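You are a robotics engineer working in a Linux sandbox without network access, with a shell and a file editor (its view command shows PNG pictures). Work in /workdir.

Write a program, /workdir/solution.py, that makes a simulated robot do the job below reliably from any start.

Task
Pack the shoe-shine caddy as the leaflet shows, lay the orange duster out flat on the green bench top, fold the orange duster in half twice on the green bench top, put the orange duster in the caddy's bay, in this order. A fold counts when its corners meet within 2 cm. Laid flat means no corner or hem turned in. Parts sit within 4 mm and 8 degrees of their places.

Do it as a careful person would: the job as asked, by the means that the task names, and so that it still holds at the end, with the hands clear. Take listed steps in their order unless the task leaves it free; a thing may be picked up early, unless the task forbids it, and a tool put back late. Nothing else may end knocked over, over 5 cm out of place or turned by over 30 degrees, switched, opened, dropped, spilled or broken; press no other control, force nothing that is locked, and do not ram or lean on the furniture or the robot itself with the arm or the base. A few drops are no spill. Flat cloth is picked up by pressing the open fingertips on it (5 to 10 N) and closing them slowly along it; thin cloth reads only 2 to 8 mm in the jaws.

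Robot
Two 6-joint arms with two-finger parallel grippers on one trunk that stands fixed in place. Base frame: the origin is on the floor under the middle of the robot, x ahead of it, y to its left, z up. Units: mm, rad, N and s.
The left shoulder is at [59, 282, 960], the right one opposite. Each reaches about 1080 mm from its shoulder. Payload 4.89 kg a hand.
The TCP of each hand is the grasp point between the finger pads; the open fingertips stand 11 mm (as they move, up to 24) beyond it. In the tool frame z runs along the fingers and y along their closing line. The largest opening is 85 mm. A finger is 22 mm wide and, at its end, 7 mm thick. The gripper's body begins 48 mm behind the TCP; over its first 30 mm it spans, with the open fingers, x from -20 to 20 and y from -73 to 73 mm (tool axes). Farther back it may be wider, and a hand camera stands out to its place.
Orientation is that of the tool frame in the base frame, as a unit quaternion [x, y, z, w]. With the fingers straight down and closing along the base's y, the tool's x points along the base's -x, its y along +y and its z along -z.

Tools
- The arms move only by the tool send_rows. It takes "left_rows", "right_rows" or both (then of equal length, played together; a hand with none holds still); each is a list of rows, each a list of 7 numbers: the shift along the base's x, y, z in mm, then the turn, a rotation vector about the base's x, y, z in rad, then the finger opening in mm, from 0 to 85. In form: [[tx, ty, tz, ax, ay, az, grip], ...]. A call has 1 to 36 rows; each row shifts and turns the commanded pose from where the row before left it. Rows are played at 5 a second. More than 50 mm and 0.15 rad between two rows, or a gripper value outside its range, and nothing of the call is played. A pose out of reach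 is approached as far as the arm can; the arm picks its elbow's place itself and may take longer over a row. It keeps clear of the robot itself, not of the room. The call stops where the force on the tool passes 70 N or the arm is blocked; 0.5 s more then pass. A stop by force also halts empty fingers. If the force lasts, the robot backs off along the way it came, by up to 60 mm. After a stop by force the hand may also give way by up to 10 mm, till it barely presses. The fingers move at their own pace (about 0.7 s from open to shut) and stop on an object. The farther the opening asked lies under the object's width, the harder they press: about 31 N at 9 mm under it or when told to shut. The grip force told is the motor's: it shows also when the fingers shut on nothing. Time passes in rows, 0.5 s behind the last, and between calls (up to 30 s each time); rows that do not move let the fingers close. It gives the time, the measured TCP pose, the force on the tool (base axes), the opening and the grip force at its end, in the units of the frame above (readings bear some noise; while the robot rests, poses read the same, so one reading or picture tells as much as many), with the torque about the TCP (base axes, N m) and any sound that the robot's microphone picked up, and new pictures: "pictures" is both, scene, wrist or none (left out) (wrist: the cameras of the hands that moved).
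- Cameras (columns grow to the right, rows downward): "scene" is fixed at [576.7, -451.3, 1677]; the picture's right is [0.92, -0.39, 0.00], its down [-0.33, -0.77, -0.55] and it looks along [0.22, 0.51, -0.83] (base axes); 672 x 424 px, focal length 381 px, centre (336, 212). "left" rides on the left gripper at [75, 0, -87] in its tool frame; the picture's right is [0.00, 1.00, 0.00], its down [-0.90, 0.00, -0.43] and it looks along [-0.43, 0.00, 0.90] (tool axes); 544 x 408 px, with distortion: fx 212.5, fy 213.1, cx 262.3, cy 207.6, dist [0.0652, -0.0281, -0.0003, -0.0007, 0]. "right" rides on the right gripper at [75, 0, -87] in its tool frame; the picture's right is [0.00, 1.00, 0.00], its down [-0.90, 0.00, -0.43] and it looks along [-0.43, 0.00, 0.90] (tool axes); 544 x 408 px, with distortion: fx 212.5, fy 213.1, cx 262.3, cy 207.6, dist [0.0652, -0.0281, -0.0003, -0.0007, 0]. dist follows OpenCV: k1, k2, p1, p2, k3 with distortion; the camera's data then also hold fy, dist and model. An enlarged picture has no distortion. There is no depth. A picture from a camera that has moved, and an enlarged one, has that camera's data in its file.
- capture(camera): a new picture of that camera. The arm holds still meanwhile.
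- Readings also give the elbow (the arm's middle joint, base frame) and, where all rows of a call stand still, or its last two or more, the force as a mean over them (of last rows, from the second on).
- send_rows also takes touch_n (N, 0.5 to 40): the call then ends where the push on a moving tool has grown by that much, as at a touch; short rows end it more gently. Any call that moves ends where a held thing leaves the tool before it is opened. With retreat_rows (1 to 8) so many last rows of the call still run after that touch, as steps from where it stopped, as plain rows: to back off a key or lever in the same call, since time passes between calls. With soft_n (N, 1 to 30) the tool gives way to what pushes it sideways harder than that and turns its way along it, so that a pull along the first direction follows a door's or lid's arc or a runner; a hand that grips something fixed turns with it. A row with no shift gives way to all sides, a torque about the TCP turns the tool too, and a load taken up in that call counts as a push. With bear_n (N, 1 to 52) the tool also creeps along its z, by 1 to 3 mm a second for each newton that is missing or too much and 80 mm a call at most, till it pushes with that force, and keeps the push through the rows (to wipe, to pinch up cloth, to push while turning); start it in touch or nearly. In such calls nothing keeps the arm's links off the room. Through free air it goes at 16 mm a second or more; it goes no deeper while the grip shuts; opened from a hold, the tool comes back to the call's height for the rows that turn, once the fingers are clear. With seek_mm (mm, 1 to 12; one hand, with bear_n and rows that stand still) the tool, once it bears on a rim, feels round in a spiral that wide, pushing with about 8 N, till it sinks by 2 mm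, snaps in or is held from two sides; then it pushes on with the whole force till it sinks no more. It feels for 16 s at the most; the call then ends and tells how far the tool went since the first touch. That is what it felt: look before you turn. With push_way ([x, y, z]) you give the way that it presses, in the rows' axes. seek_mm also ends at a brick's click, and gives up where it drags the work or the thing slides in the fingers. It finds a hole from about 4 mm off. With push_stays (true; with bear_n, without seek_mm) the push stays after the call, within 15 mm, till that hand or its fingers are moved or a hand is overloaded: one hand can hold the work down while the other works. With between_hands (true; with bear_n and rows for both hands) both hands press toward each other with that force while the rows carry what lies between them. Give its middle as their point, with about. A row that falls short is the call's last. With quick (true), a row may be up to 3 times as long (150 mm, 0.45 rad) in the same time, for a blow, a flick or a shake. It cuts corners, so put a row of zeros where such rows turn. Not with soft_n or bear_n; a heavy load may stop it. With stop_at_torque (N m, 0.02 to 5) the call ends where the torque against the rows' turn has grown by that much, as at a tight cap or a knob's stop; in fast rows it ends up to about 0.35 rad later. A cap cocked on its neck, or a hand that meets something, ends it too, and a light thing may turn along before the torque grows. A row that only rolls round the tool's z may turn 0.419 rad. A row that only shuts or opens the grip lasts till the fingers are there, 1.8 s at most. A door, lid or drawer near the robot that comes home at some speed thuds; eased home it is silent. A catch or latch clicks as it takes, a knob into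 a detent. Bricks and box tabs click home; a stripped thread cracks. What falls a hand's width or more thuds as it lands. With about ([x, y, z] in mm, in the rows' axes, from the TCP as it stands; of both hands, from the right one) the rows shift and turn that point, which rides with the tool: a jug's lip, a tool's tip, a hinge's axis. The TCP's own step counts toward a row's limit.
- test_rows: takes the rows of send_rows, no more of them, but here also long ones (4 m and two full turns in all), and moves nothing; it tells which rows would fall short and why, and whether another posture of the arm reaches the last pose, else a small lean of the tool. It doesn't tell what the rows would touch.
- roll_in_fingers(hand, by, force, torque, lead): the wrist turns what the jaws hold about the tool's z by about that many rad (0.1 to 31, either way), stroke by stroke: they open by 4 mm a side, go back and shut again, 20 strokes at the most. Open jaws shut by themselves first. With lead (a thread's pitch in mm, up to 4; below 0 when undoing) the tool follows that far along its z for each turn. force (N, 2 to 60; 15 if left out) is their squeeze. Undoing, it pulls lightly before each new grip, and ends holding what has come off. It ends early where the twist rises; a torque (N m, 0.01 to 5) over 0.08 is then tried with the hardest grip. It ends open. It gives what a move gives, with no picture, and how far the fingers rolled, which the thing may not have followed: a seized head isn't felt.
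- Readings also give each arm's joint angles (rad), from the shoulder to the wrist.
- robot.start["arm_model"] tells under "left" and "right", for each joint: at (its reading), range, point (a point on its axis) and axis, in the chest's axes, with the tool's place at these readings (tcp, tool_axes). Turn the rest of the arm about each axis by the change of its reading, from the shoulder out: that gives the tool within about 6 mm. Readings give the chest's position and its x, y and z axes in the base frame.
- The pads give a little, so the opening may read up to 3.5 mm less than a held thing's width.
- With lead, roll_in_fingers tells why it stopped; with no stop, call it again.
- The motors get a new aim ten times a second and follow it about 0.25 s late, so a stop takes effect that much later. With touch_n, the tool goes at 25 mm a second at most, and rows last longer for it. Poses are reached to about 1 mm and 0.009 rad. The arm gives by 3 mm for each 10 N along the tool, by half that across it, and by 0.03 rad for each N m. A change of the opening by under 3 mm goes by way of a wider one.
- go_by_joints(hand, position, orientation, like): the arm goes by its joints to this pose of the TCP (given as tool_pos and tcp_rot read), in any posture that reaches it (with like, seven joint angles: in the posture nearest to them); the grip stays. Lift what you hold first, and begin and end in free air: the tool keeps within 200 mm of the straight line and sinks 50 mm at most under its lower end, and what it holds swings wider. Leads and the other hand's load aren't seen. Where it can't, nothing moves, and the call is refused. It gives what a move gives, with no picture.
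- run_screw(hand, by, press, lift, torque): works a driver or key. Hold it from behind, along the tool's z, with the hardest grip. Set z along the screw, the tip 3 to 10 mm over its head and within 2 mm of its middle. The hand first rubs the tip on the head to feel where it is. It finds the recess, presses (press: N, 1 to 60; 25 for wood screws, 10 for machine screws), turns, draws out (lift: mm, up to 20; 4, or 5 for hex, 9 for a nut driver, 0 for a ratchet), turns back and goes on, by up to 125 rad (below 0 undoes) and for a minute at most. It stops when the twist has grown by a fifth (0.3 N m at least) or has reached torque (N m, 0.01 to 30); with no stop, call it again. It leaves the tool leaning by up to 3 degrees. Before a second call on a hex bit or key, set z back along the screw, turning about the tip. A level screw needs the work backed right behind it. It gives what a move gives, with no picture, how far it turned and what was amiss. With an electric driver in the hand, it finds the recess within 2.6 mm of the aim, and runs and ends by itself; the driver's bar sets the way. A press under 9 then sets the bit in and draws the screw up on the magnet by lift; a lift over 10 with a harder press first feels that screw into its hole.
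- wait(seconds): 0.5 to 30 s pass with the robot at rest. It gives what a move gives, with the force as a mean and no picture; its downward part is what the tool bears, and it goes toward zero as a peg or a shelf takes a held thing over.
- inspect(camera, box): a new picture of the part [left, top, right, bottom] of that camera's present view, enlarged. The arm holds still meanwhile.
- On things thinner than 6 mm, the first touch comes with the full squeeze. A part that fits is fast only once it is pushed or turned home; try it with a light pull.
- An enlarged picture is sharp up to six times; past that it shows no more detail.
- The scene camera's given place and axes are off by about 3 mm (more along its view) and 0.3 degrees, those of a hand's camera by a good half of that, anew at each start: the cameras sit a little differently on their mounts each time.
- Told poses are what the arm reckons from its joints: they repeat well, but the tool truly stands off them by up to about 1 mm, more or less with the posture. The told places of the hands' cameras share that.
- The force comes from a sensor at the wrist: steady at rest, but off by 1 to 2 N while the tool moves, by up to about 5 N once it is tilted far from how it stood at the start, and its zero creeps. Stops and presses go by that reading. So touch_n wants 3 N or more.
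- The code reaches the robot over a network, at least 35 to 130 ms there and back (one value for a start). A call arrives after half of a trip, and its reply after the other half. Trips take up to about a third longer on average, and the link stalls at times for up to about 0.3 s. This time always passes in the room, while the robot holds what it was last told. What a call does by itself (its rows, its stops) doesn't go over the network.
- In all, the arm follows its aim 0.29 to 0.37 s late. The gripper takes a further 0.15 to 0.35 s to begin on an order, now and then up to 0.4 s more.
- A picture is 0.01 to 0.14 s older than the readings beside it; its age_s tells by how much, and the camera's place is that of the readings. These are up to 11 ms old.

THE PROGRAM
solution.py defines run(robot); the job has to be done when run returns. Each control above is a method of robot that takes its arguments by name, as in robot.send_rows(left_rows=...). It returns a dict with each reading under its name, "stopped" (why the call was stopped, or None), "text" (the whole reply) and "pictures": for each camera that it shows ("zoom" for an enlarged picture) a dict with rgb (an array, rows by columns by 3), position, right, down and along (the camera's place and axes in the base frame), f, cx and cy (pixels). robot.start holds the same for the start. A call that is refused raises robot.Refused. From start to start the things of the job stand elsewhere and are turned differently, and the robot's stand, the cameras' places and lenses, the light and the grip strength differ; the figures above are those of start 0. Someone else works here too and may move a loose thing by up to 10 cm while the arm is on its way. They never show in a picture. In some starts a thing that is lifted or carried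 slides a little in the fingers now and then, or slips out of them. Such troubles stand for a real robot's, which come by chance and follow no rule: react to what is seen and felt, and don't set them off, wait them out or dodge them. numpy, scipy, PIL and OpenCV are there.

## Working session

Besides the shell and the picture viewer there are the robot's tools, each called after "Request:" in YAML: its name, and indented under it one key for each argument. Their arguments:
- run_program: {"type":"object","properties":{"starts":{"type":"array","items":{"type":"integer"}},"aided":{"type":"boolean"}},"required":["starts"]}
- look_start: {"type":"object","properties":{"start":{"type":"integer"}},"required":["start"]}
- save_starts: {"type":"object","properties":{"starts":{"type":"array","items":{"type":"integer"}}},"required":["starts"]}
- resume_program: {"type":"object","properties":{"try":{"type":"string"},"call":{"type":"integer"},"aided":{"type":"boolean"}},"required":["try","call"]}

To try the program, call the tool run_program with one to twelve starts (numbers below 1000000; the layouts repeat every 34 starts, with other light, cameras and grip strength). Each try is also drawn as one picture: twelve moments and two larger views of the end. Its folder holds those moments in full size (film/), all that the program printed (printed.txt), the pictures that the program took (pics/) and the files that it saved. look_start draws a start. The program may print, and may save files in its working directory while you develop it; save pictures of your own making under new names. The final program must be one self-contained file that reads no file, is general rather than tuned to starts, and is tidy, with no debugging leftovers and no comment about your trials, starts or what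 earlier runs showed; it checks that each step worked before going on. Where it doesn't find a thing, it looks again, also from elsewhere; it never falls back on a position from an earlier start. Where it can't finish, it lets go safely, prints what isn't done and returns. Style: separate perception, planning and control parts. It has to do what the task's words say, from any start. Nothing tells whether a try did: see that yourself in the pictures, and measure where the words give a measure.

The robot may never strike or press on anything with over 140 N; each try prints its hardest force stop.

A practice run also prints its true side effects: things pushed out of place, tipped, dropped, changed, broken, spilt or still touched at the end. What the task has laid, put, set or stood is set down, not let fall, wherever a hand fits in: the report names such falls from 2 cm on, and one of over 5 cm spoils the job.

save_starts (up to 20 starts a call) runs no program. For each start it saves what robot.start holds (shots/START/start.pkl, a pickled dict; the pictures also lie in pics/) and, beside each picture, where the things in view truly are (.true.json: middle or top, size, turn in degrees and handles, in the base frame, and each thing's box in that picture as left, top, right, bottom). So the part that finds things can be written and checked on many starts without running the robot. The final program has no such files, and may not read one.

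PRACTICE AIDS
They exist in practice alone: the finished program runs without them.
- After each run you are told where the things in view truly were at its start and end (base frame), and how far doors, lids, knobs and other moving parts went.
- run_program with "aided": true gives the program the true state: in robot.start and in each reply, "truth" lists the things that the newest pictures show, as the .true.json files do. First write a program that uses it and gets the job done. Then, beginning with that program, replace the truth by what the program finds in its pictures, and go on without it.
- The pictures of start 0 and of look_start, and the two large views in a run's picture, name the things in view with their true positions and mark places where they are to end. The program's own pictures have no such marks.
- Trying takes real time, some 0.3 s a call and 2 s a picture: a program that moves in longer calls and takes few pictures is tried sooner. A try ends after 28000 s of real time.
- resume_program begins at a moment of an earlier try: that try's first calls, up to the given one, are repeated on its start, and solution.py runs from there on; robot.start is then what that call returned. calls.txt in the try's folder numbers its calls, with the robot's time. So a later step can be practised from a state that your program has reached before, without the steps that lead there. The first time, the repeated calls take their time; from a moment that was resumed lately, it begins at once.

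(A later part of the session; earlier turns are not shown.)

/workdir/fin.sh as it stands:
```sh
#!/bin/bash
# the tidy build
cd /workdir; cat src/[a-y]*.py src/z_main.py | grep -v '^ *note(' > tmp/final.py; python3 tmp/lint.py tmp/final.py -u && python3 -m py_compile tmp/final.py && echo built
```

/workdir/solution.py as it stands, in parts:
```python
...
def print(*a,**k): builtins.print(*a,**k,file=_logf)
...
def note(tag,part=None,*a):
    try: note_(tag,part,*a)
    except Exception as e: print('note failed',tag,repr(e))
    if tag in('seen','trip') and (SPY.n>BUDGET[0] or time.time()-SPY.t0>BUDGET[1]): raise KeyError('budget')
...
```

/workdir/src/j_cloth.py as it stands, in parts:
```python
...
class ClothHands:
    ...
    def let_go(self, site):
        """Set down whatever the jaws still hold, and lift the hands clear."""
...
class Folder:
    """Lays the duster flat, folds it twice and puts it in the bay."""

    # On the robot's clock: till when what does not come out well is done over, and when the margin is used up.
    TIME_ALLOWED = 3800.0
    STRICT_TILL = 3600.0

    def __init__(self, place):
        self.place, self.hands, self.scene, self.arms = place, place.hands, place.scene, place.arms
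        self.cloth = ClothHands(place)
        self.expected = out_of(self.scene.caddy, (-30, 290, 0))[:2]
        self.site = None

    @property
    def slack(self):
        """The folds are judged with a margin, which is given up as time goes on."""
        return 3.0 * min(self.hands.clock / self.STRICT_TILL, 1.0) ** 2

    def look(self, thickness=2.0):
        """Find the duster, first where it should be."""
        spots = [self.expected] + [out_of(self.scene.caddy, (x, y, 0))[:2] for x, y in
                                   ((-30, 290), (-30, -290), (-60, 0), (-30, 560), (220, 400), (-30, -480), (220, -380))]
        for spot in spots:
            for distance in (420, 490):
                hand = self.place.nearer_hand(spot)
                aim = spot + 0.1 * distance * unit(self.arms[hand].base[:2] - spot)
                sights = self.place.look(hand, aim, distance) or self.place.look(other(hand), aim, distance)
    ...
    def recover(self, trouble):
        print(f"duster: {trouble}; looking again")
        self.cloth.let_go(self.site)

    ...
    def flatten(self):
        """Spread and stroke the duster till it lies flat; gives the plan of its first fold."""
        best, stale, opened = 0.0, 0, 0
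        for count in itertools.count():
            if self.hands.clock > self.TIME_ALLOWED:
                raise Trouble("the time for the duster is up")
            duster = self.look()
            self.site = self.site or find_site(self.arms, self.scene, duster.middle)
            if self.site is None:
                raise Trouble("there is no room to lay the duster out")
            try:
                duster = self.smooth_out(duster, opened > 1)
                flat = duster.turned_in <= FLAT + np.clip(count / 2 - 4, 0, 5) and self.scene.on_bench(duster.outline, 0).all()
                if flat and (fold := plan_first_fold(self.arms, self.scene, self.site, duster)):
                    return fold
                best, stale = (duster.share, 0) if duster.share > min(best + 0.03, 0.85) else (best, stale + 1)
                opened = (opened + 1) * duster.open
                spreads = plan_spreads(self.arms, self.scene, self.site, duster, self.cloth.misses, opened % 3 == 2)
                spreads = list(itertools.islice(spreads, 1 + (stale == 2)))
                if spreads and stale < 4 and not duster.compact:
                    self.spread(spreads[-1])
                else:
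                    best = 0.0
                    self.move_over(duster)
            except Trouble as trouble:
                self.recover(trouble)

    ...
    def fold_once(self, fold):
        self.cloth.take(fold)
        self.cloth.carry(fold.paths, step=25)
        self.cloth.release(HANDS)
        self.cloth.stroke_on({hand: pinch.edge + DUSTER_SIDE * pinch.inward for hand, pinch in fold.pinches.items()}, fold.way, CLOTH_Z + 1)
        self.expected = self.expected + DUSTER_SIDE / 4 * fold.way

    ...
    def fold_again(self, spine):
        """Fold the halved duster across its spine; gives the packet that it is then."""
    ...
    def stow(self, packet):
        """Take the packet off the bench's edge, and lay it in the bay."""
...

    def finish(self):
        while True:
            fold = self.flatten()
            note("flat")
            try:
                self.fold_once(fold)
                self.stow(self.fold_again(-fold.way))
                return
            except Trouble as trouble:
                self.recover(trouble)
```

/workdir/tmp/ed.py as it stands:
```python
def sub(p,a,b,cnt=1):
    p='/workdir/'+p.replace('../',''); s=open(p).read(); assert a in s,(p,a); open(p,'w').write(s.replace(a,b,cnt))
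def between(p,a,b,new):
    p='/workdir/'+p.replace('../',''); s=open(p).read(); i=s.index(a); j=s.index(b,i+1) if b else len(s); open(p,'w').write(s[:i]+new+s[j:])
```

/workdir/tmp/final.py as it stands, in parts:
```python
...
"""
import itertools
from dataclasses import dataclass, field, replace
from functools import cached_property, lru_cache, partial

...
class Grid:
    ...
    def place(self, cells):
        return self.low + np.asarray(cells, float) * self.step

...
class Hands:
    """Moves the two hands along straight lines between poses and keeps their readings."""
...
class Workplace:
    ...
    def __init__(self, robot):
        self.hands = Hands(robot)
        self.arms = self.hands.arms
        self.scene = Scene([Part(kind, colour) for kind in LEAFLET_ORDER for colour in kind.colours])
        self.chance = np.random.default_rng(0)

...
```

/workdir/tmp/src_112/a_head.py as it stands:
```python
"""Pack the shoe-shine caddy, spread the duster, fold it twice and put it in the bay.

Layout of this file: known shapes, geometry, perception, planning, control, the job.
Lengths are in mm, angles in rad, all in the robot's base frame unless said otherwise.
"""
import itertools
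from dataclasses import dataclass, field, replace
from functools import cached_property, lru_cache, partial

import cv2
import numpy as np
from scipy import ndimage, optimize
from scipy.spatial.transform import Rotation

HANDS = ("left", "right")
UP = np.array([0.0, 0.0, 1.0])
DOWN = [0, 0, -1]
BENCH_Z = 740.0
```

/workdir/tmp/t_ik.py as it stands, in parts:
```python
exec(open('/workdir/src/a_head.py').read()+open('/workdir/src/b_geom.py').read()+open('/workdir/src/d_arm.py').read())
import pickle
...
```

```bash
cd /workdir; grep -l "Traceback\|Refused" runs/1*/dev.txt; cd tmp; python3 - <<'E'
from ed import *
sub('src/a_head.py',"import itertools\n","import itertools\nimport time\n")
sub('src/j_cloth.py',"""    # On the robot's clock: till when what does not come out well is done over, and when the margin is used up.
    TIME_ALLOWED = 3800.0
    STRICT_TILL = 3600.0
""","""    TIME_ALLOWED = 8100.0  # real seconds for the whole job; till then, what does not come out well is done over
    STRICT_TILL = 3200.0  # on the robot's clock
    TRIES = 5
""")
sub('src/j_cloth.py',"""    @property
    def slack(self):""","""    @property
    def time_is_up(self):
        return time.time() - self.place.began > self.TIME_ALLOWED

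    @property
    def slack(self):""")
sub('src/j_cloth.py',"if self.hands.clock > self.TIME_ALLOWED:","if self.time_is_up:")
sub('src/h_work.py',"        self.hands = Hands(robot)\n","        self.began = time.time()\n        self.hands = Hands(robot)\n")
between('src/j_cloth.py','    def finish(self):',None,'''    def fold_and_stow(self):
        while True:
            fold = self.flatten()
            note("flat")
            try:
                self.fold_once(fold)
                self.stow(self.fold_again(-fold.way))
                return
            except Trouble as trouble:
                self.recover(trouble)

    def finish(self):
        """Do all of it, and begin anew a few times where even looking or letting go has failed."""
        for tries_left in reversed(range(self.TRIES)):
            try:
                self.fold_and_stow()
                return
            except Trouble as trouble:
                if not tries_left or self.time_is_up:
                    raise
                print(f"duster: {trouble}; beginning anew")
                self.place.let_go()
''')
E
cd ..; ./fin.sh && cp tmp/final.py solution.py && python3 -c "
import solution; print(solution.run, solution.Folder.TIME_ALLOWED)"; grep -c "note(" solution.py; grep -n "time\b" solution.py | head; grep -n "#" solution.py | grep -iv "^[0-9]*:# [=A-Z]" | cut -c1-150 | head -70; awk 'length>140' solution.py | wc -l
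```

```text
unused []
unused methods []
built
<function run at 0x7f7a66a40400> 8100.0
0
7:import time
2474:        self.began = time.time()
2619:        """Three spots round a point, from over which it shows from different sides; other ones each time."""
3032:        return time.time() - self.place.began > self.TIME_ALLOWED
3036:        """The folds are judged with a margin, which is given up as time goes on."""
3141:                raise Trouble("the time for the duster is up")
291:METAL = (0.4, 0.24, 0.17)  # where it does not mirror what it lies on
301:    grips: tuple  # heights over the foot that the fingertips may reach down to
302:    holes: tuple  # in the caddy's frame
303:    band: tuple = ()  # the heights between which it has another colour than its own, and that colour
561:    frame: np.ndarray = None  # None while it is not known where the part is
563:    last: np.ndarray = None  # where it was when it was lost from sight
580:    bench: np.ndarray = None  # its front right corner
1027:ALONG_HEM = 13.0  # from a corner to the middle of the fingers that work on it
1028:FLAT = 10.0  # how far a hem or corner of the flat duster may seem to fall short
1104:    way: np.ndarray  # out of the square
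1106:    spots: list  # points of the square's rim, each with the depth there
1113:    folds: np.ndarray  # the ways from its middle to its first fold and to its second
1132:    whole: bool = True  # whether the sight took in all of it
1133:    shadows: callable = None  # gives how dark the thin shadows on it are, at some points
1134:    lines: callable = None  # the same for the faint lines that its edges draw where they lie on it
1323:    warmth = red - blue + 0.5 * light  # the same in light and in shade
1594:    shift: float = 0.0  # from the part's axis, the way that the fingers lean
1848:BOTH_LAYERS = (3.85, 10.5)  # what the jaws read on a neat ruck of the halved duster
1895:    outside: float = 0.0  # how far beyond the edge the outer pad comes down
1897:    step: float = 0.0  # how much lower the outer fingertip has to be, to touch the bench beside a stack
1967:    # Where the fingertips pass as they draw it toward the robot: ahead of the middle, and over the bench.
1968:    # They sink slowly while the lower hem lands, so that it trails and is not tucked under.
2143:STROKE_FROM, STROKE_TO = 12.0, 84.0  # the openings with which a stroke begins and ends
2166:    height: float  # as a share of a half circle's
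2167:    clear: float  # how high over the bench they end
2168:    short: float  # by how much they stop short, as the hem unrolls
2169:    pitch: float = 0.0  # how far they pitch over with it
2219:GRIP_DEPTH = 40.0  # how far in from its tip the fingers take a corner that overhangs the bench
2227:    point: np.ndarray  # where the lower fingertip stays as the jaws shut
2292:    GIVE = 8.0  # how far the fold gives before the packet follows
2469:    # Two rounds of spots to look at, in the caddy's frame.
2661:    # From aim to aim: its shift along the hole, and whether the hand feels for the hole.
2662:    # Feeling comes last for a long part, as that may tilt it in the jaws.
2668:        self.sought = set()  # parts that the last search did not find
2868:SAME_WAY = np.cos(np.radians(30))  # turned farther than that, one side of the duster can't be told from the next
2876:        self.misses = dict.fromkeys(HANDS, 0)  # pinches in a row that each hand has lost
2877:        self.unloaded = {}  # the force on each hand before it last came down
3020:    TIME_ALLOWED = 8100.0  # real seconds for the whole job; till then, what does not come out well is done over
3021:    STRICT_TILL = 3200.0  # on the robot's clock
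0
```

Request:
run_program:
  starts: [20,21,22,23,24,25,26,27,28,29,30,31]
  aided: false

```text
start 20: the program ran to its end; ended at 3513 s after 1435 calls; force stops 0; side effects: none; picture: runs/114_start20/film.png
truly, at the start (base frame, mm): black wax tin middle [790.0, -293.0, 753.0], turned 105.0 degrees; brown wax tin middle [703.0, -258.0, 753.0], turned 180.0 degrees; cream wax tin middle [676.0, -342.0, 753.0], turned 177.0 degrees; black dauber middle [853.0, -373.0, 768.0], turned -126.0 degrees; brown dauber middle [808.0, -217.0, 768.0], turned 47.0 degrees; cream dauber middle [767.0, -490.0, 768.0], turned 17.0 degrees; blue cream pot middle [762.0, -372.0, 763.0], turned -80.0 degrees; red cream pot middle [941.0, -223.0, 763.0], turned 51.0 degrees; black buffing brush middle [942.0, -339.0, 758.0], turned 35.0 degrees; brown buffing brush middle [880.0, -474.0, 758.0], turned 146.0 degrees; orange duster middle [824.0, 224.0, 759.0], its own corners [[911.0, 233.0, 762.0], [881.0, 176.0, 741.0], [837.0, 209.0, 780.0], [758.0, 327.0, 748.0]], 27% lying open; green bench top top [980.0, 50.0, 740.0], turned -90.0 degrees; caddy's bay top [752.0, -60.0, 752.0], turned -90.0 degrees
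truly, at the end (base frame, mm): black wax tin middle [880.0, 12.0, 765.0], turned 105.0 degrees; brown wax tin middle [879.0, -60.0, 765.0], turned 180.0 degrees; cream wax tin middle [878.0, -132.0, 765.0], turned 177.0 degrees; black dauber middle [947.0, -21.0, 780.0], turned -126.0 degrees; brown dauber middle [946.0, -60.0, 780.0], turned 47.0 degrees; cream dauber middle [947.0, -99.0, 780.0], turned 17.0 degrees; blue cream pot middle [948.0, 27.0, 775.0], turned -95.0 degrees; black buffing brush middle [1003.0, -5.0, 770.0], turned 89.0 degrees; brown buffing brush middle [1002.0, -114.0, 770.0], turned -90.0 degrees; orange duster middle [812.0, 237.0, 743.0], its own corners [[891.0, 62.0, 741.0], [976.0, 312.0, 757.0], [731.0, 414.0, 748.0], [645.0, 175.0, 741.0]], 96% lying open; green bench top top [980.0, 50.0, 740.0], turned -90.0 degrees; caddy's bay top [752.0, -60.0, 752.0], turned -90.0 degrees; shoe-shine caddy middle [845.0, -60.0, 758.0], turned -90.0 degrees
duster: it is not in the jaws; looking again
duster: it is not in the jaws; looking again
duster: the jaws caught something else with it; looking again
duster: it is not in the jaws; looking again
duster: it is not in the jaws; looking again
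Stopped: the time for the duster is up. Not done: folding and stowing the duster.

start 21: the program ran to its end; ended at 4117 s after 1699 calls; force stops 0; side effects: none; picture: runs/114_start21/film.png
truly, at the start (base frame, mm): black wax tin middle [751.0, -227.0, 753.0], turned 124.0 degrees; brown wax tin middle [634.0, -129.0, 753.0], turned -82.0 degrees; cream wax tin middle [761.0, -122.0, 753.0], turned -173.0 degrees; black dauber middle [688.0, -386.0, 768.0], turned -173.0 degrees; brown dauber middle [697.0, -163.0, 768.0], turned 174.0 degrees; cream dauber middle [941.0, -202.0, 768.0], turned 153.0 degrees; blue cream pot middle [781.0, -341.0, 763.0], turned -40.0 degrees; red cream pot middle [636.0, -291.0, 763.0], turned 30.0 degrees; black buffing brush middle [940.0, -120.0, 758.0], turned 179.0 degrees; brown buffing brush middle [863.0, -210.0, 758.0], turned -113.0 degrees; orange duster middle [793.0, 428.0, 756.0], its own corners [[863.0, 526.0, 743.0], [860.0, 368.0, 742.0], [790.0, 375.0, 756.0], [731.0, 530.0, 747.0]], 38% lying open; green bench top top [930.0, 150.0, 740.0], turned -90.0 degrees; caddy's bay top [702.0, 40.0, 752.0], turned -90.0 degrees; shoe-shine caddy middle [795.0, 40.0, 758.0], turned -90.0 degrees
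truly, at the end (base frame, mm): black wax tin middle [830.0, 112.0, 765.0], turned 125.0 degrees; brown wax tin middle [829.0, 41.0, 765.0], turned -14.0 degrees; cream wax tin middle [830.0, -32.0, 765.0], turned 142.0 degrees; black dauber middle [898.0, 79.0, 780.0], turned -144.0 degrees; brown dauber middle [897.0, 39.0, 780.0], turned 174.0 degrees; cream dauber middle [897.0, 0.0, 780.0], turned 153.0 degrees; blue cream pot middle [897.0, 127.0, 775.0], turned -40.0 degrees; red cream pot middle [898.0, -47.0, 775.0], turned 31.0 degrees; black buffing brush middle [952.0, 95.0, 770.0], turned 90.0 degrees; brown buffing brush middle [953.0, -15.0, 770.0], turned -90.0 degrees; orange duster middle [726.0, 449.0, 748.0], its own corners [[633.0, 308.0, 741.0], [809.0, 426.0, 741.0], [720.0, 641.0, 741.0], [809.0, 418.0, 741.0]], 38% lying open; green bench top top [930.0, 150.0, 740.0], turned -90.0 degrees; caddy's bay top [702.0, 40.0, 752.0], turned -90.0 degrees; shoe-shine caddy middle [795.0, 40.0, 758.0], turned -90.0 degrees
brown wax tin: it slipped out of the fingers; looking again
duster: it is not in the jaws; looking again
duster: it is not in the jaws; looking again
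duster: after the first fold it does not lie well enough for the second; looking again
duster: it is not in the jaws; looking again
duster: it is not in the jaws; looking again
duster: it is not in the jaws; looking again
duster: after the first fold it does not lie well enough for the second; looking again
duster: after the first fold it does not lie well enough for the second; looking again
duster: it is not in the jaws; looking again
duster: it is not in the jaws; looking again
duster: it is not in the jaws; looking again
duster: it is not in the jaws; looking again
Stopped: the time for the duster is up. Not done: folding and stowing the duster.

start 22: the program ran to its end; ended at 746 s after 326 calls; force stops 0; side effects: none; picture: runs/114_start22/film.png
truly, at the start (base frame, mm): black wax tin middle [628.0, -512.0, 753.0], turned -167.0 degrees; brown wax tin middle [568.0, -409.0, 753.0], turned 123.0 degrees; cream wax tin middle [837.0, -262.0, 753.0], turned 83.0 degrees; black dauber middle [504.0, -316.0, 768.0], turned 171.0 degrees; brown dauber middle [444.0, -360.0, 768.0], turned 34.0 degrees; cream dauber middle [751.0, -306.0, 768.0], turned 52.0 degrees; blue cream pot middle [726.0, -234.0, 763.0], turned 146.0 degrees; red cream pot middle [540.0, -227.0, 763.0], turned -108.0 degrees; black buffing brush middle [626.0, -248.0, 758.0], turned -46.0 degrees; brown buffing brush middle [767.0, -427.0, 758.0], turned -33.0 degrees; orange duster middle [669.0, 268.0, 760.0], its own corners [[738.0, 301.0, 752.0], [725.0, 226.0, 742.0], [695.0, 228.0, 741.0], [631.0, 355.0, 741.0]], 23% lying open; green bench top top [780.0, 50.0, 740.0], turned -90.0 degrees; caddy's bay top [552.0, -60.0, 752.0], turned -90.0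 degrees; shoe-shine caddy middle [645.0, -60.0, 758.0], turned -90.0 degrees
truly, at the end (base frame, mm): black wax tin middle [679.0, 13.0, 765.0], turned -164.0 degrees; brown wax tin middle [680.0, -60.0, 765.0], turned 122.0 degrees; cream wax tin middle [679.0, -132.0, 765.0], turned 97.0 degrees; black dauber middle [747.0, -20.0, 780.0], turned 171.0 degrees; brown dauber middle [747.0, -59.0, 780.0], turned 34.0 degrees; cream dauber middle [747.0, -100.0, 780.0], turned 52.0 degrees; blue cream pot middle [748.0, 27.0, 775.0], turned 146.0 degrees; red cream pot middle [747.0, -145.0, 775.0], turned -108.0 degrees; black buffing brush middle [802.0, -5.0, 770.0], turned -90.0 degrees; brown buffing brush middle [802.0, -115.0, 770.0], turned -90.0 degrees; orange duster middle [546.0, -52.0, 756.0], its own corners [[487.0, 17.0, 756.0], [485.0, 19.0, 755.0], [485.0, 10.0, 757.0], [489.0, 18.0, 757.0]], 27% lying open; green bench top top [780.0, 50.0, 740.0], turned -90.0 degrees; caddy's bay top [552.0, -60.0, 752.0], turned -90.0 degrees; shoe-shine caddy middle [645.0, -60.0, 758.0], turned -90.0 degrees
Done: the caddy is packed, and the duster lies folded in its bay.

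start 23: the program ran to its end; ended at 1321 s after 565 calls; force stops 0; side effects: none; picture: runs/114_start23/film.png
truly, at the start (base frame, mm): black wax tin middle [429.0, -459.0, 753.0], turned -131.0 degrees; brown wax tin middle [352.0, -276.0, 753.0], turned 166.0 degrees; cream wax tin middle [465.0, -367.0, 753.0], turned -94.0 degrees; black dauber middle [634.0, -463.0, 768.0], turned 132.0 degrees; brown dauber middle [384.0, -387.0, 768.0], turned -46.0 degrees; cream dauber middle [460.0, -291.0, 768.0], turned 7.0 degrees; blue cream pot middle [335.0, -528.0, 763.0], turned 98.0 degrees; red cream pot middle [573.0, -436.0, 763.0], turned -84.0 degrees; black buffing brush middle [576.0, -299.0, 758.0], turned -89.0 degrees; brown buffing brush middle [632.0, -344.0, 758.0], turned -100.0 degrees; orange duster middle [494.0, 140.0, 763.0], its own corners [[572.0, 180.0, 774.0], [553.0, 103.0, 741.0], [522.0, 89.0, 741.0], [409.0, 204.0, 745.0]], 22% lying open; green bench top top [630.0, 0.0, 740.0], turned -90.0 degrees; caddy's bay top [402.0, -110.0, 752.0], turned -90.0 degrees; shoe-shine caddy middle [495.0, -110.0, 758.0], turned -90.0 degrees
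truly, at the end (base frame, mm): black wax tin middle [529.0, -38.0, 765.0], turned -145.0 degrees; brown wax tin middle [529.0, -110.0, 765.0], turned 121.0 degrees; cream wax tin middle [530.0, -181.0, 765.0], turned -79.0 degrees; black dauber middle [597.0, -70.0, 780.0], turned 132.0 degrees; brown dauber middle [597.0, -110.0, 780.0], turned -46.0 degrees; cream dauber middle [597.0, -151.0, 780.0], turned 7.0 degrees; blue cream pot middle [598.0, -23.0, 775.0], turned 98.0 degrees; red cream pot middle [598.0, -195.0, 775.0], turned -84.0 degrees; black buffing brush middle [652.0, -55.0, 770.0], turned -90.0 degrees; brown buffing brush middle [652.0, -164.0, 770.0], turned -90.0 degrees; orange duster middle [400.0, -99.0, 761.0], its own corners [[337.0, -38.0, 767.0], [329.0, -42.0, 756.0], [327.0, -43.0, 753.0], [334.0, -55.0, 773.0]], 24% lying open; green bench top top [630.0, 0.0, 740.0], turned -90.0 degrees; caddy's bay top [402.0, -110.0, 752.0], turned -90.0 degrees; shoe-shine caddy middle [495.0, -110.0, 758.0], turned -90.0 degrees
black wax tin: it slipped out of the fingers; looking again
black wax tin: it slipped out of the fingers; looking again
duster: it is not in the jaws; looking again
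Done: the caddy is packed, and the duster lies folded in its bay.

start 24: the program ran to its end; ended at 4284 s after 1807 calls; force stops 0; side effects: none; picture: runs/114_start24/film.png
truly, at the start (base frame, mm): black wax tin middle [660.0, -341.0, 753.0], turned 84.0 degrees; brown wax tin middle [608.0, -228.0, 753.0], turned 74.0 degrees; cream wax tin middle [919.0, -415.0, 753.0], turned 38.0 degrees; black dauber middle [643.0, -452.0, 768.0], turned 167.0 degrees; brown dauber middle [581.0, -304.0, 768.0], turned -152.0 degrees; cream dauber middle [728.0, -254.0, 768.0], turned 79.0 degrees; blue cream pot middle [772.0, -336.0, 763.0], turned 135.0 degrees; red cream pot middle [575.0, -443.0, 763.0], turned -103.0 degrees; black buffing brush middle [929.0, -278.0, 758.0], turned 8.0 degrees; brown buffing brush middle [749.0, -507.0, 758.0], turned -27.0 degrees; orange duster middle [785.0, 244.0, 759.0], its own corners [[822.0, 353.0, 742.0], [845.0, 200.0, 742.0], [828.0, 206.0, 741.0], [678.0, 308.0, 745.0]], 26% lying open; green bench top top [880.0, 50.0, 740.0], turned -90.0 degrees; caddy's bay top [652.0, -60.0, 752.0], turned -90.0 degrees; shoe-shine caddy middle [745.0, -60.0, 758.0], turned -90.0 degrees
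truly, at the end (base frame, mm): black wax tin middle [779.0, 11.0, 765.0], turned 84.0 degrees; brown wax tin middle [778.0, -60.0, 765.0], turned 29.0 degrees; cream wax tin middle [779.0, -131.0, 765.0], turned 82.0 degrees; black dauber middle [847.0, -20.0, 780.0], turned 167.0 degrees; brown dauber middle [847.0, -60.0, 780.0], turned -152.0 degrees; cream dauber middle [848.0, -99.0, 780.0], turned 79.0 degrees; blue cream pot middle [847.0, 25.0, 775.0], turned 135.0 degrees; red cream pot middle [848.0, -147.0, 775.0], turned -104.0 degrees; black buffing brush middle [902.0, -4.0, 770.0], turned 90.0 degrees; brown buffing brush middle [902.0, -115.0, 770.0], turned -90.0 degrees; orange duster middle [716.0, 302.0, 744.0], its own corners [[733.0, 122.0, 760.0], [880.0, 329.0, 741.0], [712.0, 473.0, 756.0], [605.0, 275.0, 743.0]], 80% lying open; green bench top top [880.0, 50.0, 740.0], turned -90.0 degrees; caddy's bay top [652.0, -60.0, 752.0], turned -90.0 degrees; shoe-shine caddy middle [745.0, -60.0, 758.0], turned -90.0 degrees
brown buffing brush: it slipped out of the fingers; looking again
duster: it is not in the jaws; looking again
duster: after the first fold it does not lie well enough for the second; looking again
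duster: it is not in the jaws; looking again
duster: its corners do not meet after the second fold; looking again
duster: it is not in the jaws; looking again
duster: it is not in the jaws; looking again
duster: it is not in the jaws; looking again
duster: its corners do not meet after the second fold; looking again
duster: it is not in the jaws; looking again
duster: it is not in the jaws; looking again
duster: it is not in the jaws; looking again
duster: its corners do not meet after the second fold; looking again
duster: after the first fold it does not lie well enough for the second; looking again
duster: it is not in the jaws; looking again
Stopped: the time for the duster is up. Not done: folding and stowing the duster.

start 25: the program ran to its end; ended at 757 s after 360 calls; force stops 0; side effects: none; picture: runs/114_start25/film.png
truly, at the start (base frame, mm): black wax tin middle [658.0, -451.0, 753.0], turned 105.0 degrees; brown wax tin middle [633.0, -539.0, 753.0], turned 14.0 degrees; cream wax tin middle [754.0, -308.0, 753.0], turned 120.0 degrees; black dauber middle [719.0, -547.0, 768.0], turned 109.0 degrees; brown dauber middle [570.0, -373.0, 768.0], turned -133.0 degrees; cream dauber middle [577.0, -281.0, 768.0], turned 79.0 degrees; blue cream pot middle [758.0, -439.0, 763.0], turned -18.0 degrees; red cream pot middle [629.0, -380.0, 763.0], turned -93.0 degrees; black buffing brush middle [886.0, -288.0, 758.0], turned 38.0 degrees; brown buffing brush middle [883.0, -433.0, 758.0], turned -24.0 degrees; orange duster middle [705.0, 233.0, 758.0], its own corners [[804.0, 270.0, 747.0], [752.0, 187.0, 741.0], [706.0, 131.0, 741.0], [615.0, 323.0, 747.0]], 34% lying open; green bench top top [880.0, 0.0, 740.0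], turned -90.0 degrees; caddy's bay top [652.0, -110.0, 752.0], turned -90.0 degrees; shoe-shine caddy middle [745.0, -110.0, 758.0], turned -90.0 degrees
truly, at the end (base frame, mm): black wax tin middle [779.0, -37.0, 765.0], turned 135.0 degrees; brown wax tin middle [779.0, -110.0, 765.0], turned 13.0 degrees; cream wax tin middle [779.0, -181.0, 765.0], turned 90.0 degrees; black dauber middle [847.0, -70.0, 780.0], turned 109.0 degrees; brown dauber middle [848.0, -110.0, 780.0], turned -133.0 degrees; cream dauber middle [846.0, -149.0, 780.0], turned 80.0 degrees; blue cream pot middle [848.0, -24.0, 775.0], turned -19.0 degrees; red cream pot middle [848.0, -195.0, 775.0], turned -90.0 degrees; black buffing brush middle [902.0, -54.0, 770.0], turned 90.0 degrees; brown buffing brush middle [902.0, -164.0, 770.0], turned -90.0 degrees; orange duster middle [642.0, -104.0, 758.0], its own corners [[584.0, -31.0, 753.0], [575.0, -49.0, 756.0], [581.0, -35.0, 758.0], [582.0, -34.0, 754.0]], 27% lying open; green bench top top [880.0, 0.0, 740.0], turned -90.0 degrees; caddy's bay top [652.0, -110.0, 752.0], turned -90.0 degrees; shoe-shine caddy middle [745.0, -110.0, 758.0], turned -90.0 degrees
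red cream pot: it is not where it was; looking again
Done: the caddy is packed, and the duster lies folded in its bay.

start 26: the program ran to its end; ended at 1438 s after 630 calls; force stops 1, the hardest at 70 N; side effects: none; picture: runs/114_start26/film.png
truly, at the start (base frame, mm): black wax tin middle [381.0, -150.0, 753.0], turned -99.0 degrees; brown wax tin middle [272.0, -195.0, 753.0], turned -49.0 degrees; cream wax tin middle [386.0, -399.0, 753.0], turned -115.0 degrees; black dauber middle [435.0, -220.0, 768.0], turned 47.0 degrees; brown dauber middle [648.0, -340.0, 768.0], turned 90.0 degrees; cream dauber middle [342.0, -210.0, 768.0], turned -156.0 degrees; blue cream pot middle [564.0, -261.0, 763.0], turned 67.0 degrees; red cream pot middle [272.0, -393.0, 763.0], turned 151.0 degrees; black buffing brush middle [538.0, -162.0, 758.0], turned 32.0 degrees; brown buffing brush middle [470.0, -291.0, 758.0], turned 14.0 degrees; orange duster middle [460.0, 382.0, 754.0], its own corners [[534.0, 431.0, 770.0], [534.0, 370.0, 743.0], [507.0, 288.0, 741.0], [321.0, 397.0, 744.0]], 38% lying open; green bench top top [580.0, 150.0, 740.0], turned -90.0 degrees; caddy's bay top [352.0, 40.0, 752.0], turned -90.0 degrees; leaflet middle [812.0, 112.0, 873.0], turned -87.0 degrees; shoe-shine caddy middle [445.0, 40.0, 758.0], turned -90.0 degrees
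truly, at the end (base frame, mm): black wax tin middle [482.0, 112.0, 765.0], turned -102.0 degrees; brown wax tin middle [479.0, 40.0, 765.0], turned -50.0 degrees; cream wax tin middle [480.0, -31.0, 765.0], turned -118.0 degrees; black dauber middle [547.0, 80.0, 780.0], turned 47.0 degrees; brown dauber middle [548.0, 40.0, 780.0], turned 92.0 degrees; cream dauber middle [547.0, -1.0, 780.0], turned -155.0 degrees; blue cream pot middle [548.0, 127.0, 775.0], turned 67.0 degrees; red cream pot middle [548.0, -46.0, 775.0], turned 152.0 degrees; black buffing brush middle [603.0, 96.0, 770.0], turned -91.0 degrees; brown buffing brush middle [603.0, -15.0, 770.0], turned 90.0 degrees; orange duster middle [363.0, 49.0, 756.0], its own corners [[427.0, 115.0, 755.0], [429.0, 117.0, 754.0], [420.0, 111.0, 759.0], [430.0, 110.0, 756.0]], 27% lying open; green bench top top [580.0, 150.0, 740.0], turned -90.0 degrees; caddy's bay top [352.0, 40.0, 752.0], turned -90.0 degrees; shoe-shine caddy middle [445.0, 40.0, 758.0], turned -90.0 degrees
black buffing brush: it slipped out of the fingers; looking again
black buffing brush: it slipped out of the fingers; looking again
black buffing brush: no way to move it; looking again
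brown buffing brush: it slipped out of the fingers; looking again
black wax tin: it slipped out of the fingers; looking again
cream wax tin: it is not where it was; looking again
Done: the caddy is packed, and the duster lies folded in its bay.

start 27: the program ran to its end; ended at 4335 s after 1763 calls; force stops 0; side effects: none; picture: runs/114_start27/film.png
truly, at the start (base frame, mm): black wax tin middle [717.0, -334.0, 753.0], turned -101.0 degrees; brown wax tin middle [613.0, -312.0, 753.0], turned -91.0 degrees; cream wax tin middle [802.0, -353.0, 753.0], turned -165.0 degrees; black dauber middle [704.0, -483.0, 768.0], turned 147.0 degrees; brown dauber middle [623.0, -385.0, 768.0], turned -105.0 degrees; cream dauber middle [930.0, -479.0, 768.0], turned -71.0 degrees; blue cream pot middle [784.0, -457.0, 763.0], turned 15.0 degrees; red cream pot middle [694.0, -416.0, 763.0], turned -5.0 degrees; black buffing brush middle [960.0, -339.0, 758.0], turned 89.0 degrees; brown buffing brush middle [1053.0, -427.0, 758.0], turned 9.0 degrees; orange duster middle [838.0, 232.0, 754.0], its own corners [[912.0, 272.0, 752.0], [921.0, 199.0, 741.0], [856.0, 107.0, 751.0], [741.0, 292.0, 741.0]], 38% lying open; green bench top top [930.0, 0.0, 740.0], turned -90.0 degrees; caddy's bay top [702.0, -110.0, 752.0], turned -90.0 degrees
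truly, at the end (base frame, mm): black wax tin middle [830.0, -39.0, 765.0], turned -100.0 degrees; brown wax tin middle [829.0, -110.0, 765.0], turned -90.0 degrees; cream wax tin middle [830.0, -181.0, 765.0], turned -165.0 degrees; black dauber middle [897.0, -71.0, 780.0], turned 147.0 degrees; brown dauber middle [897.0, -110.0, 780.0], turned -105.0 degrees; cream dauber middle [897.0, -150.0, 780.0], turned -71.0 degrees; blue cream pot middle [898.0, -23.0, 775.0], turned 14.0 degrees; red cream pot middle [898.0, -195.0, 775.0], turned -5.0 degrees; black buffing brush middle [953.0, -54.0, 770.0], turned 90.0 degrees; brown buffing brush middle [953.0, -165.0, 770.0], turned 90.0 degrees; orange duster middle [597.0, 462.0, 740.0], its own corners [[547.0, 514.0, 704.0], [547.0, 514.0, 700.0], [538.0, 507.0, 709.0], [536.0, 512.0, 711.0]], 25% lying open; green bench top top [930.0, 0.0, 740.0], turned -90.0 degrees; caddy's bay top [702.0, -110.0, 752.0], turned -90.0 degrees
duster: it is not in the jaws; looking again
duster: it is not in the jaws; looking again
duster: after the first fold it does not lie well enough for the second; looking again
duster: it is not in the jaws; looking again
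duster: it is not in the jaws; looking again
duster: it is not in the jaws; looking again
duster: it is not in the jaws; looking again
duster: it is not in the jaws; looking again
duster: its corners do not meet after the second fold; looking again
duster: its corners do not meet after the second fold; looking again
duster: it is not in the jaws; looking again
duster: its corners do not meet after the second fold; looking again
duster: after the first fold it does not lie well enough for the second; looking again
duster: it is not in the jaws; looking again
Stopped: the time for the duster is up. Not done: folding and stowing the duster.

start 28: the program ran to its end; ended at 2531 s after 1645 calls; force stops 0; side effects: none; picture: runs/114_start28/film.png
truly, at the start (base frame, mm): black wax tin middle [603.0, -589.0, 753.0], turned 129.0 degrees; brown wax tin middle [545.0, -295.0, 753.0], turned -90.0 degrees; cream wax tin middle [843.0, -505.0, 753.0], turned 123.0 degrees; black dauber middle [536.0, -361.0, 768.0], turned -4.0 degrees; brown dauber middle [611.0, -364.0, 768.0], turned -119.0 degrees; cream dauber middle [555.0, -478.0, 768.0], turned -68.0 degrees; blue cream pot middle [614.0, -272.0, 763.0], turned 5.0 degrees; red cream pot middle [636.0, -458.0, 763.0], turned 133.0 degrees; black buffing brush middle [717.0, -286.0, 758.0], turned 23.0 degrees; brown buffing brush middle [866.0, -385.0, 758.0], turned 103.0 degrees; orange duster middle [693.0, 169.0, 757.0], its own corners [[787.0, 183.0, 744.0], [742.0, 118.0, 741.0], [656.0, 52.0, 742.0], [605.0, 263.0, 747.0]], 34% lying open; green bench top top [830.0, 0.0, 740.0], turned -90.0 degrees; caddy's bay top [602.0, -110.0, 752.0], turned -90.0 degrees; shoe-shine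 caddy middle [695.0, -110.0, 758.0], turned -90.0 degrees
truly, at the end (base frame, mm): black wax tin middle [603.0, -589.0, 753.0], turned 129.0 degrees; brown wax tin middle [545.0, -295.0, 753.0], turned -90.0 degrees; cream wax tin middle [843.0, -505.0, 753.0], turned 123.0 degrees; black dauber middle [536.0, -361.0, 768.0], turned -4.0 degrees; brown dauber middle [611.0, -364.0, 768.0], turned -119.0 degrees; cream dauber middle [555.0, -478.0, 768.0], turned -68.0 degrees; blue cream pot middle [614.0, -272.0, 763.0], turned 5.0 degrees; red cream pot middle [636.0, -458.0, 763.0], turned 133.0 degrees; black buffing brush middle [852.0, -54.0, 770.0], turned 90.0 degrees; brown buffing brush middle [853.0, -164.0, 770.0], turned 90.0 degrees; orange duster middle [693.0, 169.0, 757.0], its own corners [[787.0, 183.0, 744.0], [742.0, 118.0, 741.0], [656.0, 52.0, 742.0], [605.0, 263.0, 747.0]], 34% lying open; green bench top top [830.0, 0.0, 740.0], turned -90.0 degrees; caddy's bay top [602.0, -110.0, 752.0], turned -90.0 degrees; leaflet middle [1035.0, -102.0, 873.0], turned -92.0 degrees; shoe-shine caddy middle [695.0, -110.0, 758.0], turned -90.0 degrees
brown buffing brush: the jaws did not close on it; looking again
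brown buffing brush: it slipped out of the fingers; looking again
brown buffing brush: not to be seen; looking again
brown buffing brush: not to be seen; looking again
brown buffing brush: not to be seen; looking again
brown buffing brush: not to be seen; looking again
brown buffing brush: not to be seen; looking again
brown buffing brush: not to be seen; looking again
brown buffing brush: not to be seen; looking again
Stopped: the brown buffing brush is not in its place. Not done: packing the brown buffing brush, packing the blue cream pot, packing the red cream pot, packing the black dauber, packing the brown dauber, packing the cream dauber, packing the black wax tin, packing the brown wax tin, packing the cream wax tin, folding and stowing the duster.

start 29: the program ran to its end; ended at 2880 s after 1211 calls; force stops 0; side effects: none; picture: runs/114_start29/film.png
truly, at the start (base frame, mm): black wax tin middle [727.0, -264.0, 753.0], turned -178.0 degrees; brown wax tin middle [584.0, -221.0, 753.0], turned 54.0 degrees; cream wax tin middle [642.0, -360.0, 753.0], turned -68.0 degrees; black dauber middle [847.0, -239.0, 768.0], turned -29.0 degrees; brown dauber middle [653.0, -256.0, 768.0], turned 30.0 degrees; cream dauber middle [548.0, -357.0, 768.0], turned 62.0 degrees; blue cream pot middle [999.0, -309.0, 763.0], turned -94.0 degrees; red cream pot middle [810.0, -371.0, 763.0], turned -110.0 degrees; black buffing brush middle [999.0, -204.0, 758.0], turned 32.0 degrees; brown buffing brush middle [749.0, -183.0, 758.0], turned -22.0 degrees; orange duster middle [742.0, 370.0, 760.0], its own corners [[732.0, 475.0, 741.0], [815.0, 352.0, 742.0], [795.0, 350.0, 741.0], [618.0, 399.0, 744.0]], 26% lying open; green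 bench top top [880.0, 100.0, 740.0], turned -90.0 degrees; caddy's bay top [652.0, -10.0, 752.0], turned -90.0 degrees; shoe-shine caddy middle [745.0, -10.0, 758.0], turned -90.0 degrees
truly, at the end (base frame, mm): black wax tin middle [779.0, 62.0, 765.0], turned -179.0 degrees; brown wax tin middle [779.0, -10.0, 765.0], turned 55.0 degrees; cream wax tin middle [779.0, -81.0, 765.0], turned -53.0 degrees; black dauber middle [847.0, 29.0, 780.0], turned -28.0 degrees; brown dauber middle [847.0, -10.0, 780.0], turned 30.0 degrees; cream dauber middle [848.0, -51.0, 780.0], turned 62.0 degrees; blue cream pot middle [848.0, 77.0, 775.0], turned -93.0 degrees; red cream pot middle [848.0, -96.0, 775.0], turned -110.0 degrees; black buffing brush middle [902.0, 45.0, 770.0], turned 90.0 degrees; brown buffing brush middle [903.0, -65.0, 770.0], turned -90.0 degrees; orange duster middle [645.0, -1.0, 756.0], its own corners [[585.0, 66.0, 768.0], [592.0, 59.0, 753.0], [583.0, 58.0, 767.0], [584.0, 64.0, 769.0]], 27% lying open; green bench top top [880.0, 100.0, 740.0], turned -90.0 degrees; caddy's bay top [652.0, -10.0, 752.0], turned -90.0 degrees; shoe-shine caddy middle [745.0, -10.0, 758.0], turned -90.0 degrees
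duster: it is not in the jaws; looking again
duster: its corners do not meet after the second fold; looking again
duster: it is not in the jaws; looking again
duster: it is not in the jaws; looking again
duster: it is not in the jaws; looking again
duster: it is not in the jaws; looking again
duster: it is not in the jaws; looking again
duster: its corners do not meet after the second fold; looking again
duster: after the first fold it does not lie well enough for the second; looking again
duster: its corners do not meet after the second fold; looking again
Done: the caddy is packed, and the duster lies folded in its bay.

start 30: the program ran to its end; ended at 4191 s after 1830 calls; force stops 0; side effects: none; picture: runs/114_start30/film.png
truly, at the start (base frame, mm): black wax tin middle [658.0, -214.0, 753.0], turned 63.0 degrees; brown wax tin middle [535.0, -161.0, 753.0], turned -35.0 degrees; cream wax tin middle [752.0, -129.0, 753.0], turned 109.0 degrees; black dauber middle [715.0, -319.0, 768.0], turned 151.0 degrees; brown dauber middle [608.0, -303.0, 768.0], turned -137.0 degrees; cream dauber middle [745.0, -270.0, 768.0], turned 176.0 degrees; blue cream pot middle [984.0, -360.0, 763.0], turned 23.0 degrees; red cream pot middle [944.0, -170.0, 763.0], turned 149.0 degrees; black buffing brush middle [817.0, -144.0, 758.0], turned -91.0 degrees; brown buffing brush middle [901.0, -267.0, 758.0], turned 146.0 degrees; orange duster middle [711.0, 321.0, 753.0], its own corners [[828.0, 412.0, 747.0], [767.0, 250.0, 741.0], [669.0, 203.0, 741.0], [624.0, 423.0, 747.0]], 46% lying open; green bench top top [880.0, 150.0, 740.0], turned -90.0 degrees; caddy's bay top [652.0, 40.0, 752.0], turned -90.0 degrees; shoe-shine caddy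 middle [745.0, 40.0, 758.0], turned -90.0 degrees
truly, at the end (base frame, mm): black wax tin middle [779.0, 113.0, 765.0], turned 64.0 degrees; brown wax tin middle [779.0, 40.0, 765.0], turned -35.0 degrees; cream wax tin middle [779.0, -32.0, 765.0], turned 139.0 degrees; black dauber middle [847.0, 80.0, 780.0], turned 166.0 degrees; brown dauber middle [847.0, 41.0, 780.0], turned -137.0 degrees; cream dauber middle [847.0, 1.0, 780.0], turned 175.0 degrees; blue cream pot middle [847.0, 127.0, 775.0], turned 23.0 degrees; red cream pot middle [846.0, -46.0, 775.0], turned 149.0 degrees; black buffing brush middle [902.0, 94.0, 770.0], turned -89.0 degrees; brown buffing brush middle [902.0, -15.0, 770.0], turned -90.0 degrees; orange duster middle [746.0, 428.0, 743.0], its own corners [[807.0, 253.0, 742.0], [905.0, 476.0, 751.0], [693.0, 616.0, 746.0], [572.0, 376.0, 746.0]], 94% lying open; green bench top top [880.0, 150.0, 740.0], turned -90.0 degrees; caddy's bay top [652.0, 40.0, 752.0], turned -90.0 degrees; shoe-shine caddy middle [745.0, 40.0, 758.0], turned -90.0 degrees
duster: its corners do not meet after the second fold; looking again
duster: it is not in the jaws; looking again
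duster: it is not in the jaws; looking again
duster: its corners do not meet after the second fold; looking again
duster: it is not in the jaws; looking again
duster: it is not in the jaws; looking again
duster: its corners do not meet after the second fold; looking again
duster: it is not in the jaws; looking again
duster: it does not lie folded in the bay; looking again
duster: it is not in the jaws; looking again
duster: it is not in the jaws; looking again
duster: it is not in the jaws; looking again
Stopped: the time for the duster is up. Not done: folding and stowing the duster.

start 31: the program ran to its end; ended at 1925 s after 860 calls; force stops 1, the hardest at 70 N; side effects: none; picture: runs/114_start31/film.png
truly, at the start (base frame, mm): black wax tin middle [538.0, -131.0, 753.0], turned -152.0 degrees; brown wax tin middle [399.0, -139.0, 753.0], turned 179.0 degrees; cream wax tin middle [622.0, -261.0, 753.0], turned -106.0 degrees; black dauber middle [463.0, -190.0, 768.0], turned -34.0 degrees; brown dauber middle [725.0, -356.0, 768.0], turned -125.0 degrees; cream dauber middle [635.0, -148.0, 768.0], turned 40.0 degrees; blue cream pot middle [794.0, -184.0, 763.0], turned 42.0 degrees; red cream pot middle [378.0, -397.0, 763.0], turned -72.0 degrees; black buffing brush middle [707.0, -154.0, 758.0], turned 57.0 degrees; brown buffing brush middle [534.0, -372.0, 758.0], turned 60.0 degrees; orange duster middle [478.0, 318.0, 756.0], its own corners [[568.0, 347.0, 750.0], [535.0, 283.0, 741.0], [483.0, 213.0, 748.0], [386.0, 412.0, 744.0]], 35% lying open; green bench top top [680.0, 150.0, 740.0], turned -90.0 degrees; caddy's bay top [452.0, 40.0, 752.0], turned -90.0 degrees; shoe-shine caddy middle [545.0, 40.0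, 758.0], turned -90.0 degrees; leaflet middle [881.0, 98.0, 873.0], turned -89.0 degrees
truly, at the end (base frame, mm): black wax tin middle [578.0, 112.0, 765.0], turned 178.0 degrees; brown wax tin middle [579.0, 40.0, 765.0], turned 163.0 degrees; cream wax tin middle [579.0, -31.0, 765.0], turned -136.0 degrees; black dauber middle [647.0, 80.0, 780.0], turned -34.0 degrees; brown dauber middle [647.0, 40.0, 780.0], turned -129.0 degrees; cream dauber middle [648.0, 0.0, 780.0], turned 35.0 degrees; blue cream pot middle [648.0, 125.0, 775.0], turned 29.0 degrees; red cream pot middle [648.0, -46.0, 775.0], turned -72.0 degrees; black buffing brush middle [702.0, 95.0, 770.0], turned 90.0 degrees; brown buffing brush middle [702.0, -15.0, 770.0], turned 90.0 degrees; orange duster middle [449.0, 46.0, 757.0], its own corners [[397.0, 122.0, 759.0], [394.0, 120.0, 759.0], [390.0, 110.0, 759.0], [395.0, 119.0, 756.0]], 26% lying open; green bench top top [680.0, 150.0, 740.0], turned -90.0 degrees; caddy's bay top [452.0, 40.0, 752.0], turned -90.0 degrees; shoe-shine caddy middle [545.0, 40.0, 758.0], turned -90.0 degrees
blue cream pot: it slipped out of the fingers; looking again
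blue cream pot: it slipped out of the fingers; looking again
duster: stopped in row 1 (left hand): the force on the tool passed its limit at 70 N (the readings are from after the stop); the commanded pose is now the measured one; looking again
duster: after the first fold it does not lie well enough for the second; looking again
duster: after the first fold it does not lie well enough for the second; looking again
duster: it is not in the jaws; looking again
duster: after the first fold it does not lie well enough for the second; looking again
Done: the caddy is packed, and the duster lies folded in its bay.
```

```bash
cd /workdir; cp solution.py tmp/tested_114.py; ls runs/114_start28 runs/114_start28/pics | head -50 | tr '\n' ' '; sed -n 48,100p runs/114_start28/calls.txt | cut -c1-110; grep -n "def find_stray" -A42 src/c2_z_stray.py; grep -n "def stray_spots" -A22 src/c2_z_stray.py; ls runs/114_start20/pics | tail -50 | tr '\n' ' '
```

```text
runs/114_start28: calls.txt film film.png pics printed.txt solution.py  runs/114_start28/pics: 000_left.json 000_left.png 000_right.json 000_right.png 000_scene.json 000_scene.png 004_right.json 004_right.png 006_right.json 006_right.png 009_right.json 009_right.png 013_zoom.json 013_zoom.png 015_zoom.json 015_zoom.png 018_zoom.json 018_zoom.png 022_zoom.json 022_zoom.png 024_zoom.json 024_zoom.png 027_zoom.json 027_zoom.png 029_zoom.json 029_zoom.png 032_zoom.json 032_zoom.png 034_zoom.json 034_zoom.png 036_zoom.json 036_zoom.png 039_zoom.json 039_zoom.png 041_zoom.json 041_zoom.png 044_zoom.json 044_zoom.png 050_zoom.json 050_zoom.png 051_zoom.json 48 97.0 s inspect
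49 102.7 s send_rows
50 102.8 s inspect
51 108.5 s send_rows
52 108.5 s inspect
53 109.6 s send_rows
54 112.5 s send_rows
55 113.7 s send_rows
56 114.8 s send_rows
57 116.5 s send_rows
58 118.2 s send_rows
59 120.0 s send_rows
60 124.5 s send_rows
61 124.6 s inspect
62 126.4 s send_rows
63 126.5 s inspect
64 128.2 s send_rows
65 128.3 s inspect
66 131.3 s send_rows
67 131.4 s inspect
68 133.2 s send_rows
69 133.2 s inspect
70 135.0 s send_rows
71 135.1 s inspect
72 146.4 s send_rows
73 146.5 s inspect
74 147.6 s send_rows
75 150.6 s send_rows
76 151.7 s send_rows
77 152.8 s send_rows
78 154.6 s send_rows
79 160.6 s send_rows
80 160.7 s inspect
81 160.8 s inspect
82 162.9 s send_rows
83 165.5 s send_rows
84 167.0 s send_rows
85 167.8 s send_rows
86 171.9 s send_rows
87 172.0 s inspect
88 173.6 s send_rows
89 173.7 s inspect
90 175.6 s send_rows
91 175.7 s inspect
92 179.1 s send_rows
93 179.2 s inspect
94 180.8 s send_rows
95 180.8 s inspect
96 182.8 s send_rows
97 182.9 s inspect
98 191.5 s send_rows
99 191.6 s inspect
100 193.6 s send_rows
198:def find_stray(sights, scene, part, xy):
199-    """The frame of a part that lies anyhow close to xy, or None."""
200-    gains = [colour_gains(sight, scene, part) for sight in sights]
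201-    cores = colour_cores(sights, gains, xy, 45)[:2] if len(sights) > 1 else []
202-    fits = [fit_stray(sights, gains, scene, part, core) for core in cores]
203-    note("stray", part, sights, xy, fits)
204-    return next((frame for frame, merit, found in fits if merit > 0.15 and found + 0.3 * min(merit, 1) > 0.64), None)
192:def stray_spots(sights, scene, part, xy):
193-    """Where a part might lie in the wider surroundings of xy, the likeliest spots first."""
194-    gains = [colour_gains(sight, scene, part) for sight in sights]
195-    return colour_cores(sights, gains, xy, 220)[:3, :2] if sights else []
196-
197-
198-def find_stray(sights, scene, part, xy):
199-    """The frame of a part that lies anyhow close to xy, or None."""
200-    gains = [colour_gains(sight, scene, part) for sight in sights]
201-    cores = colour_cores(sights, gains, xy, 45)[:2] if len(sights) > 1 else []
202-    fits = [fit_stray(sights, gains, scene, part, core) for core in cores]
203-    note("stray", part, sights, xy, fits)
204-    return next((frame for frame, merit, found in fits if merit > 0.15 and found + 0.3 * min(merit, 1) > 0.64), None)
660_zoom.json 660_zoom.png 673_zoom.json 673_zoom.png 686_zoom.json 686_zoom.png 703_zoom.json 703_zoom.png 716_zoom.json 716_zoom.png 731_zoom.json 731_zoom.png 744_zoom.json 744_zoom.png 757_zoom.json 757_zoom.png 772_zoom.json 772_zoom.png 785_zoom.json 785_zoom.png 798_zoom.json 798_zoom.png 812_zoom.json 812_zoom.png 825_zoom.json 825_zoom.png 838_zoom.json 838_zoom.png 852_zoom.json 852_zoom.png 868_zoom.json 868_zoom.png 882_zoom.json 882_zoom.png 895_zoom.json 895_zoom.png 909_zoom.json 909_zoom.png 922_zoom.json 922_zoom.png 939_zoom.json 939_zoom.png 955_zoom.json 955_zoom.png 971_zoom.json 971_zoom.png 986_zoom.json 986_zoom.png 999_zoom.json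 999_zoom.png 
```

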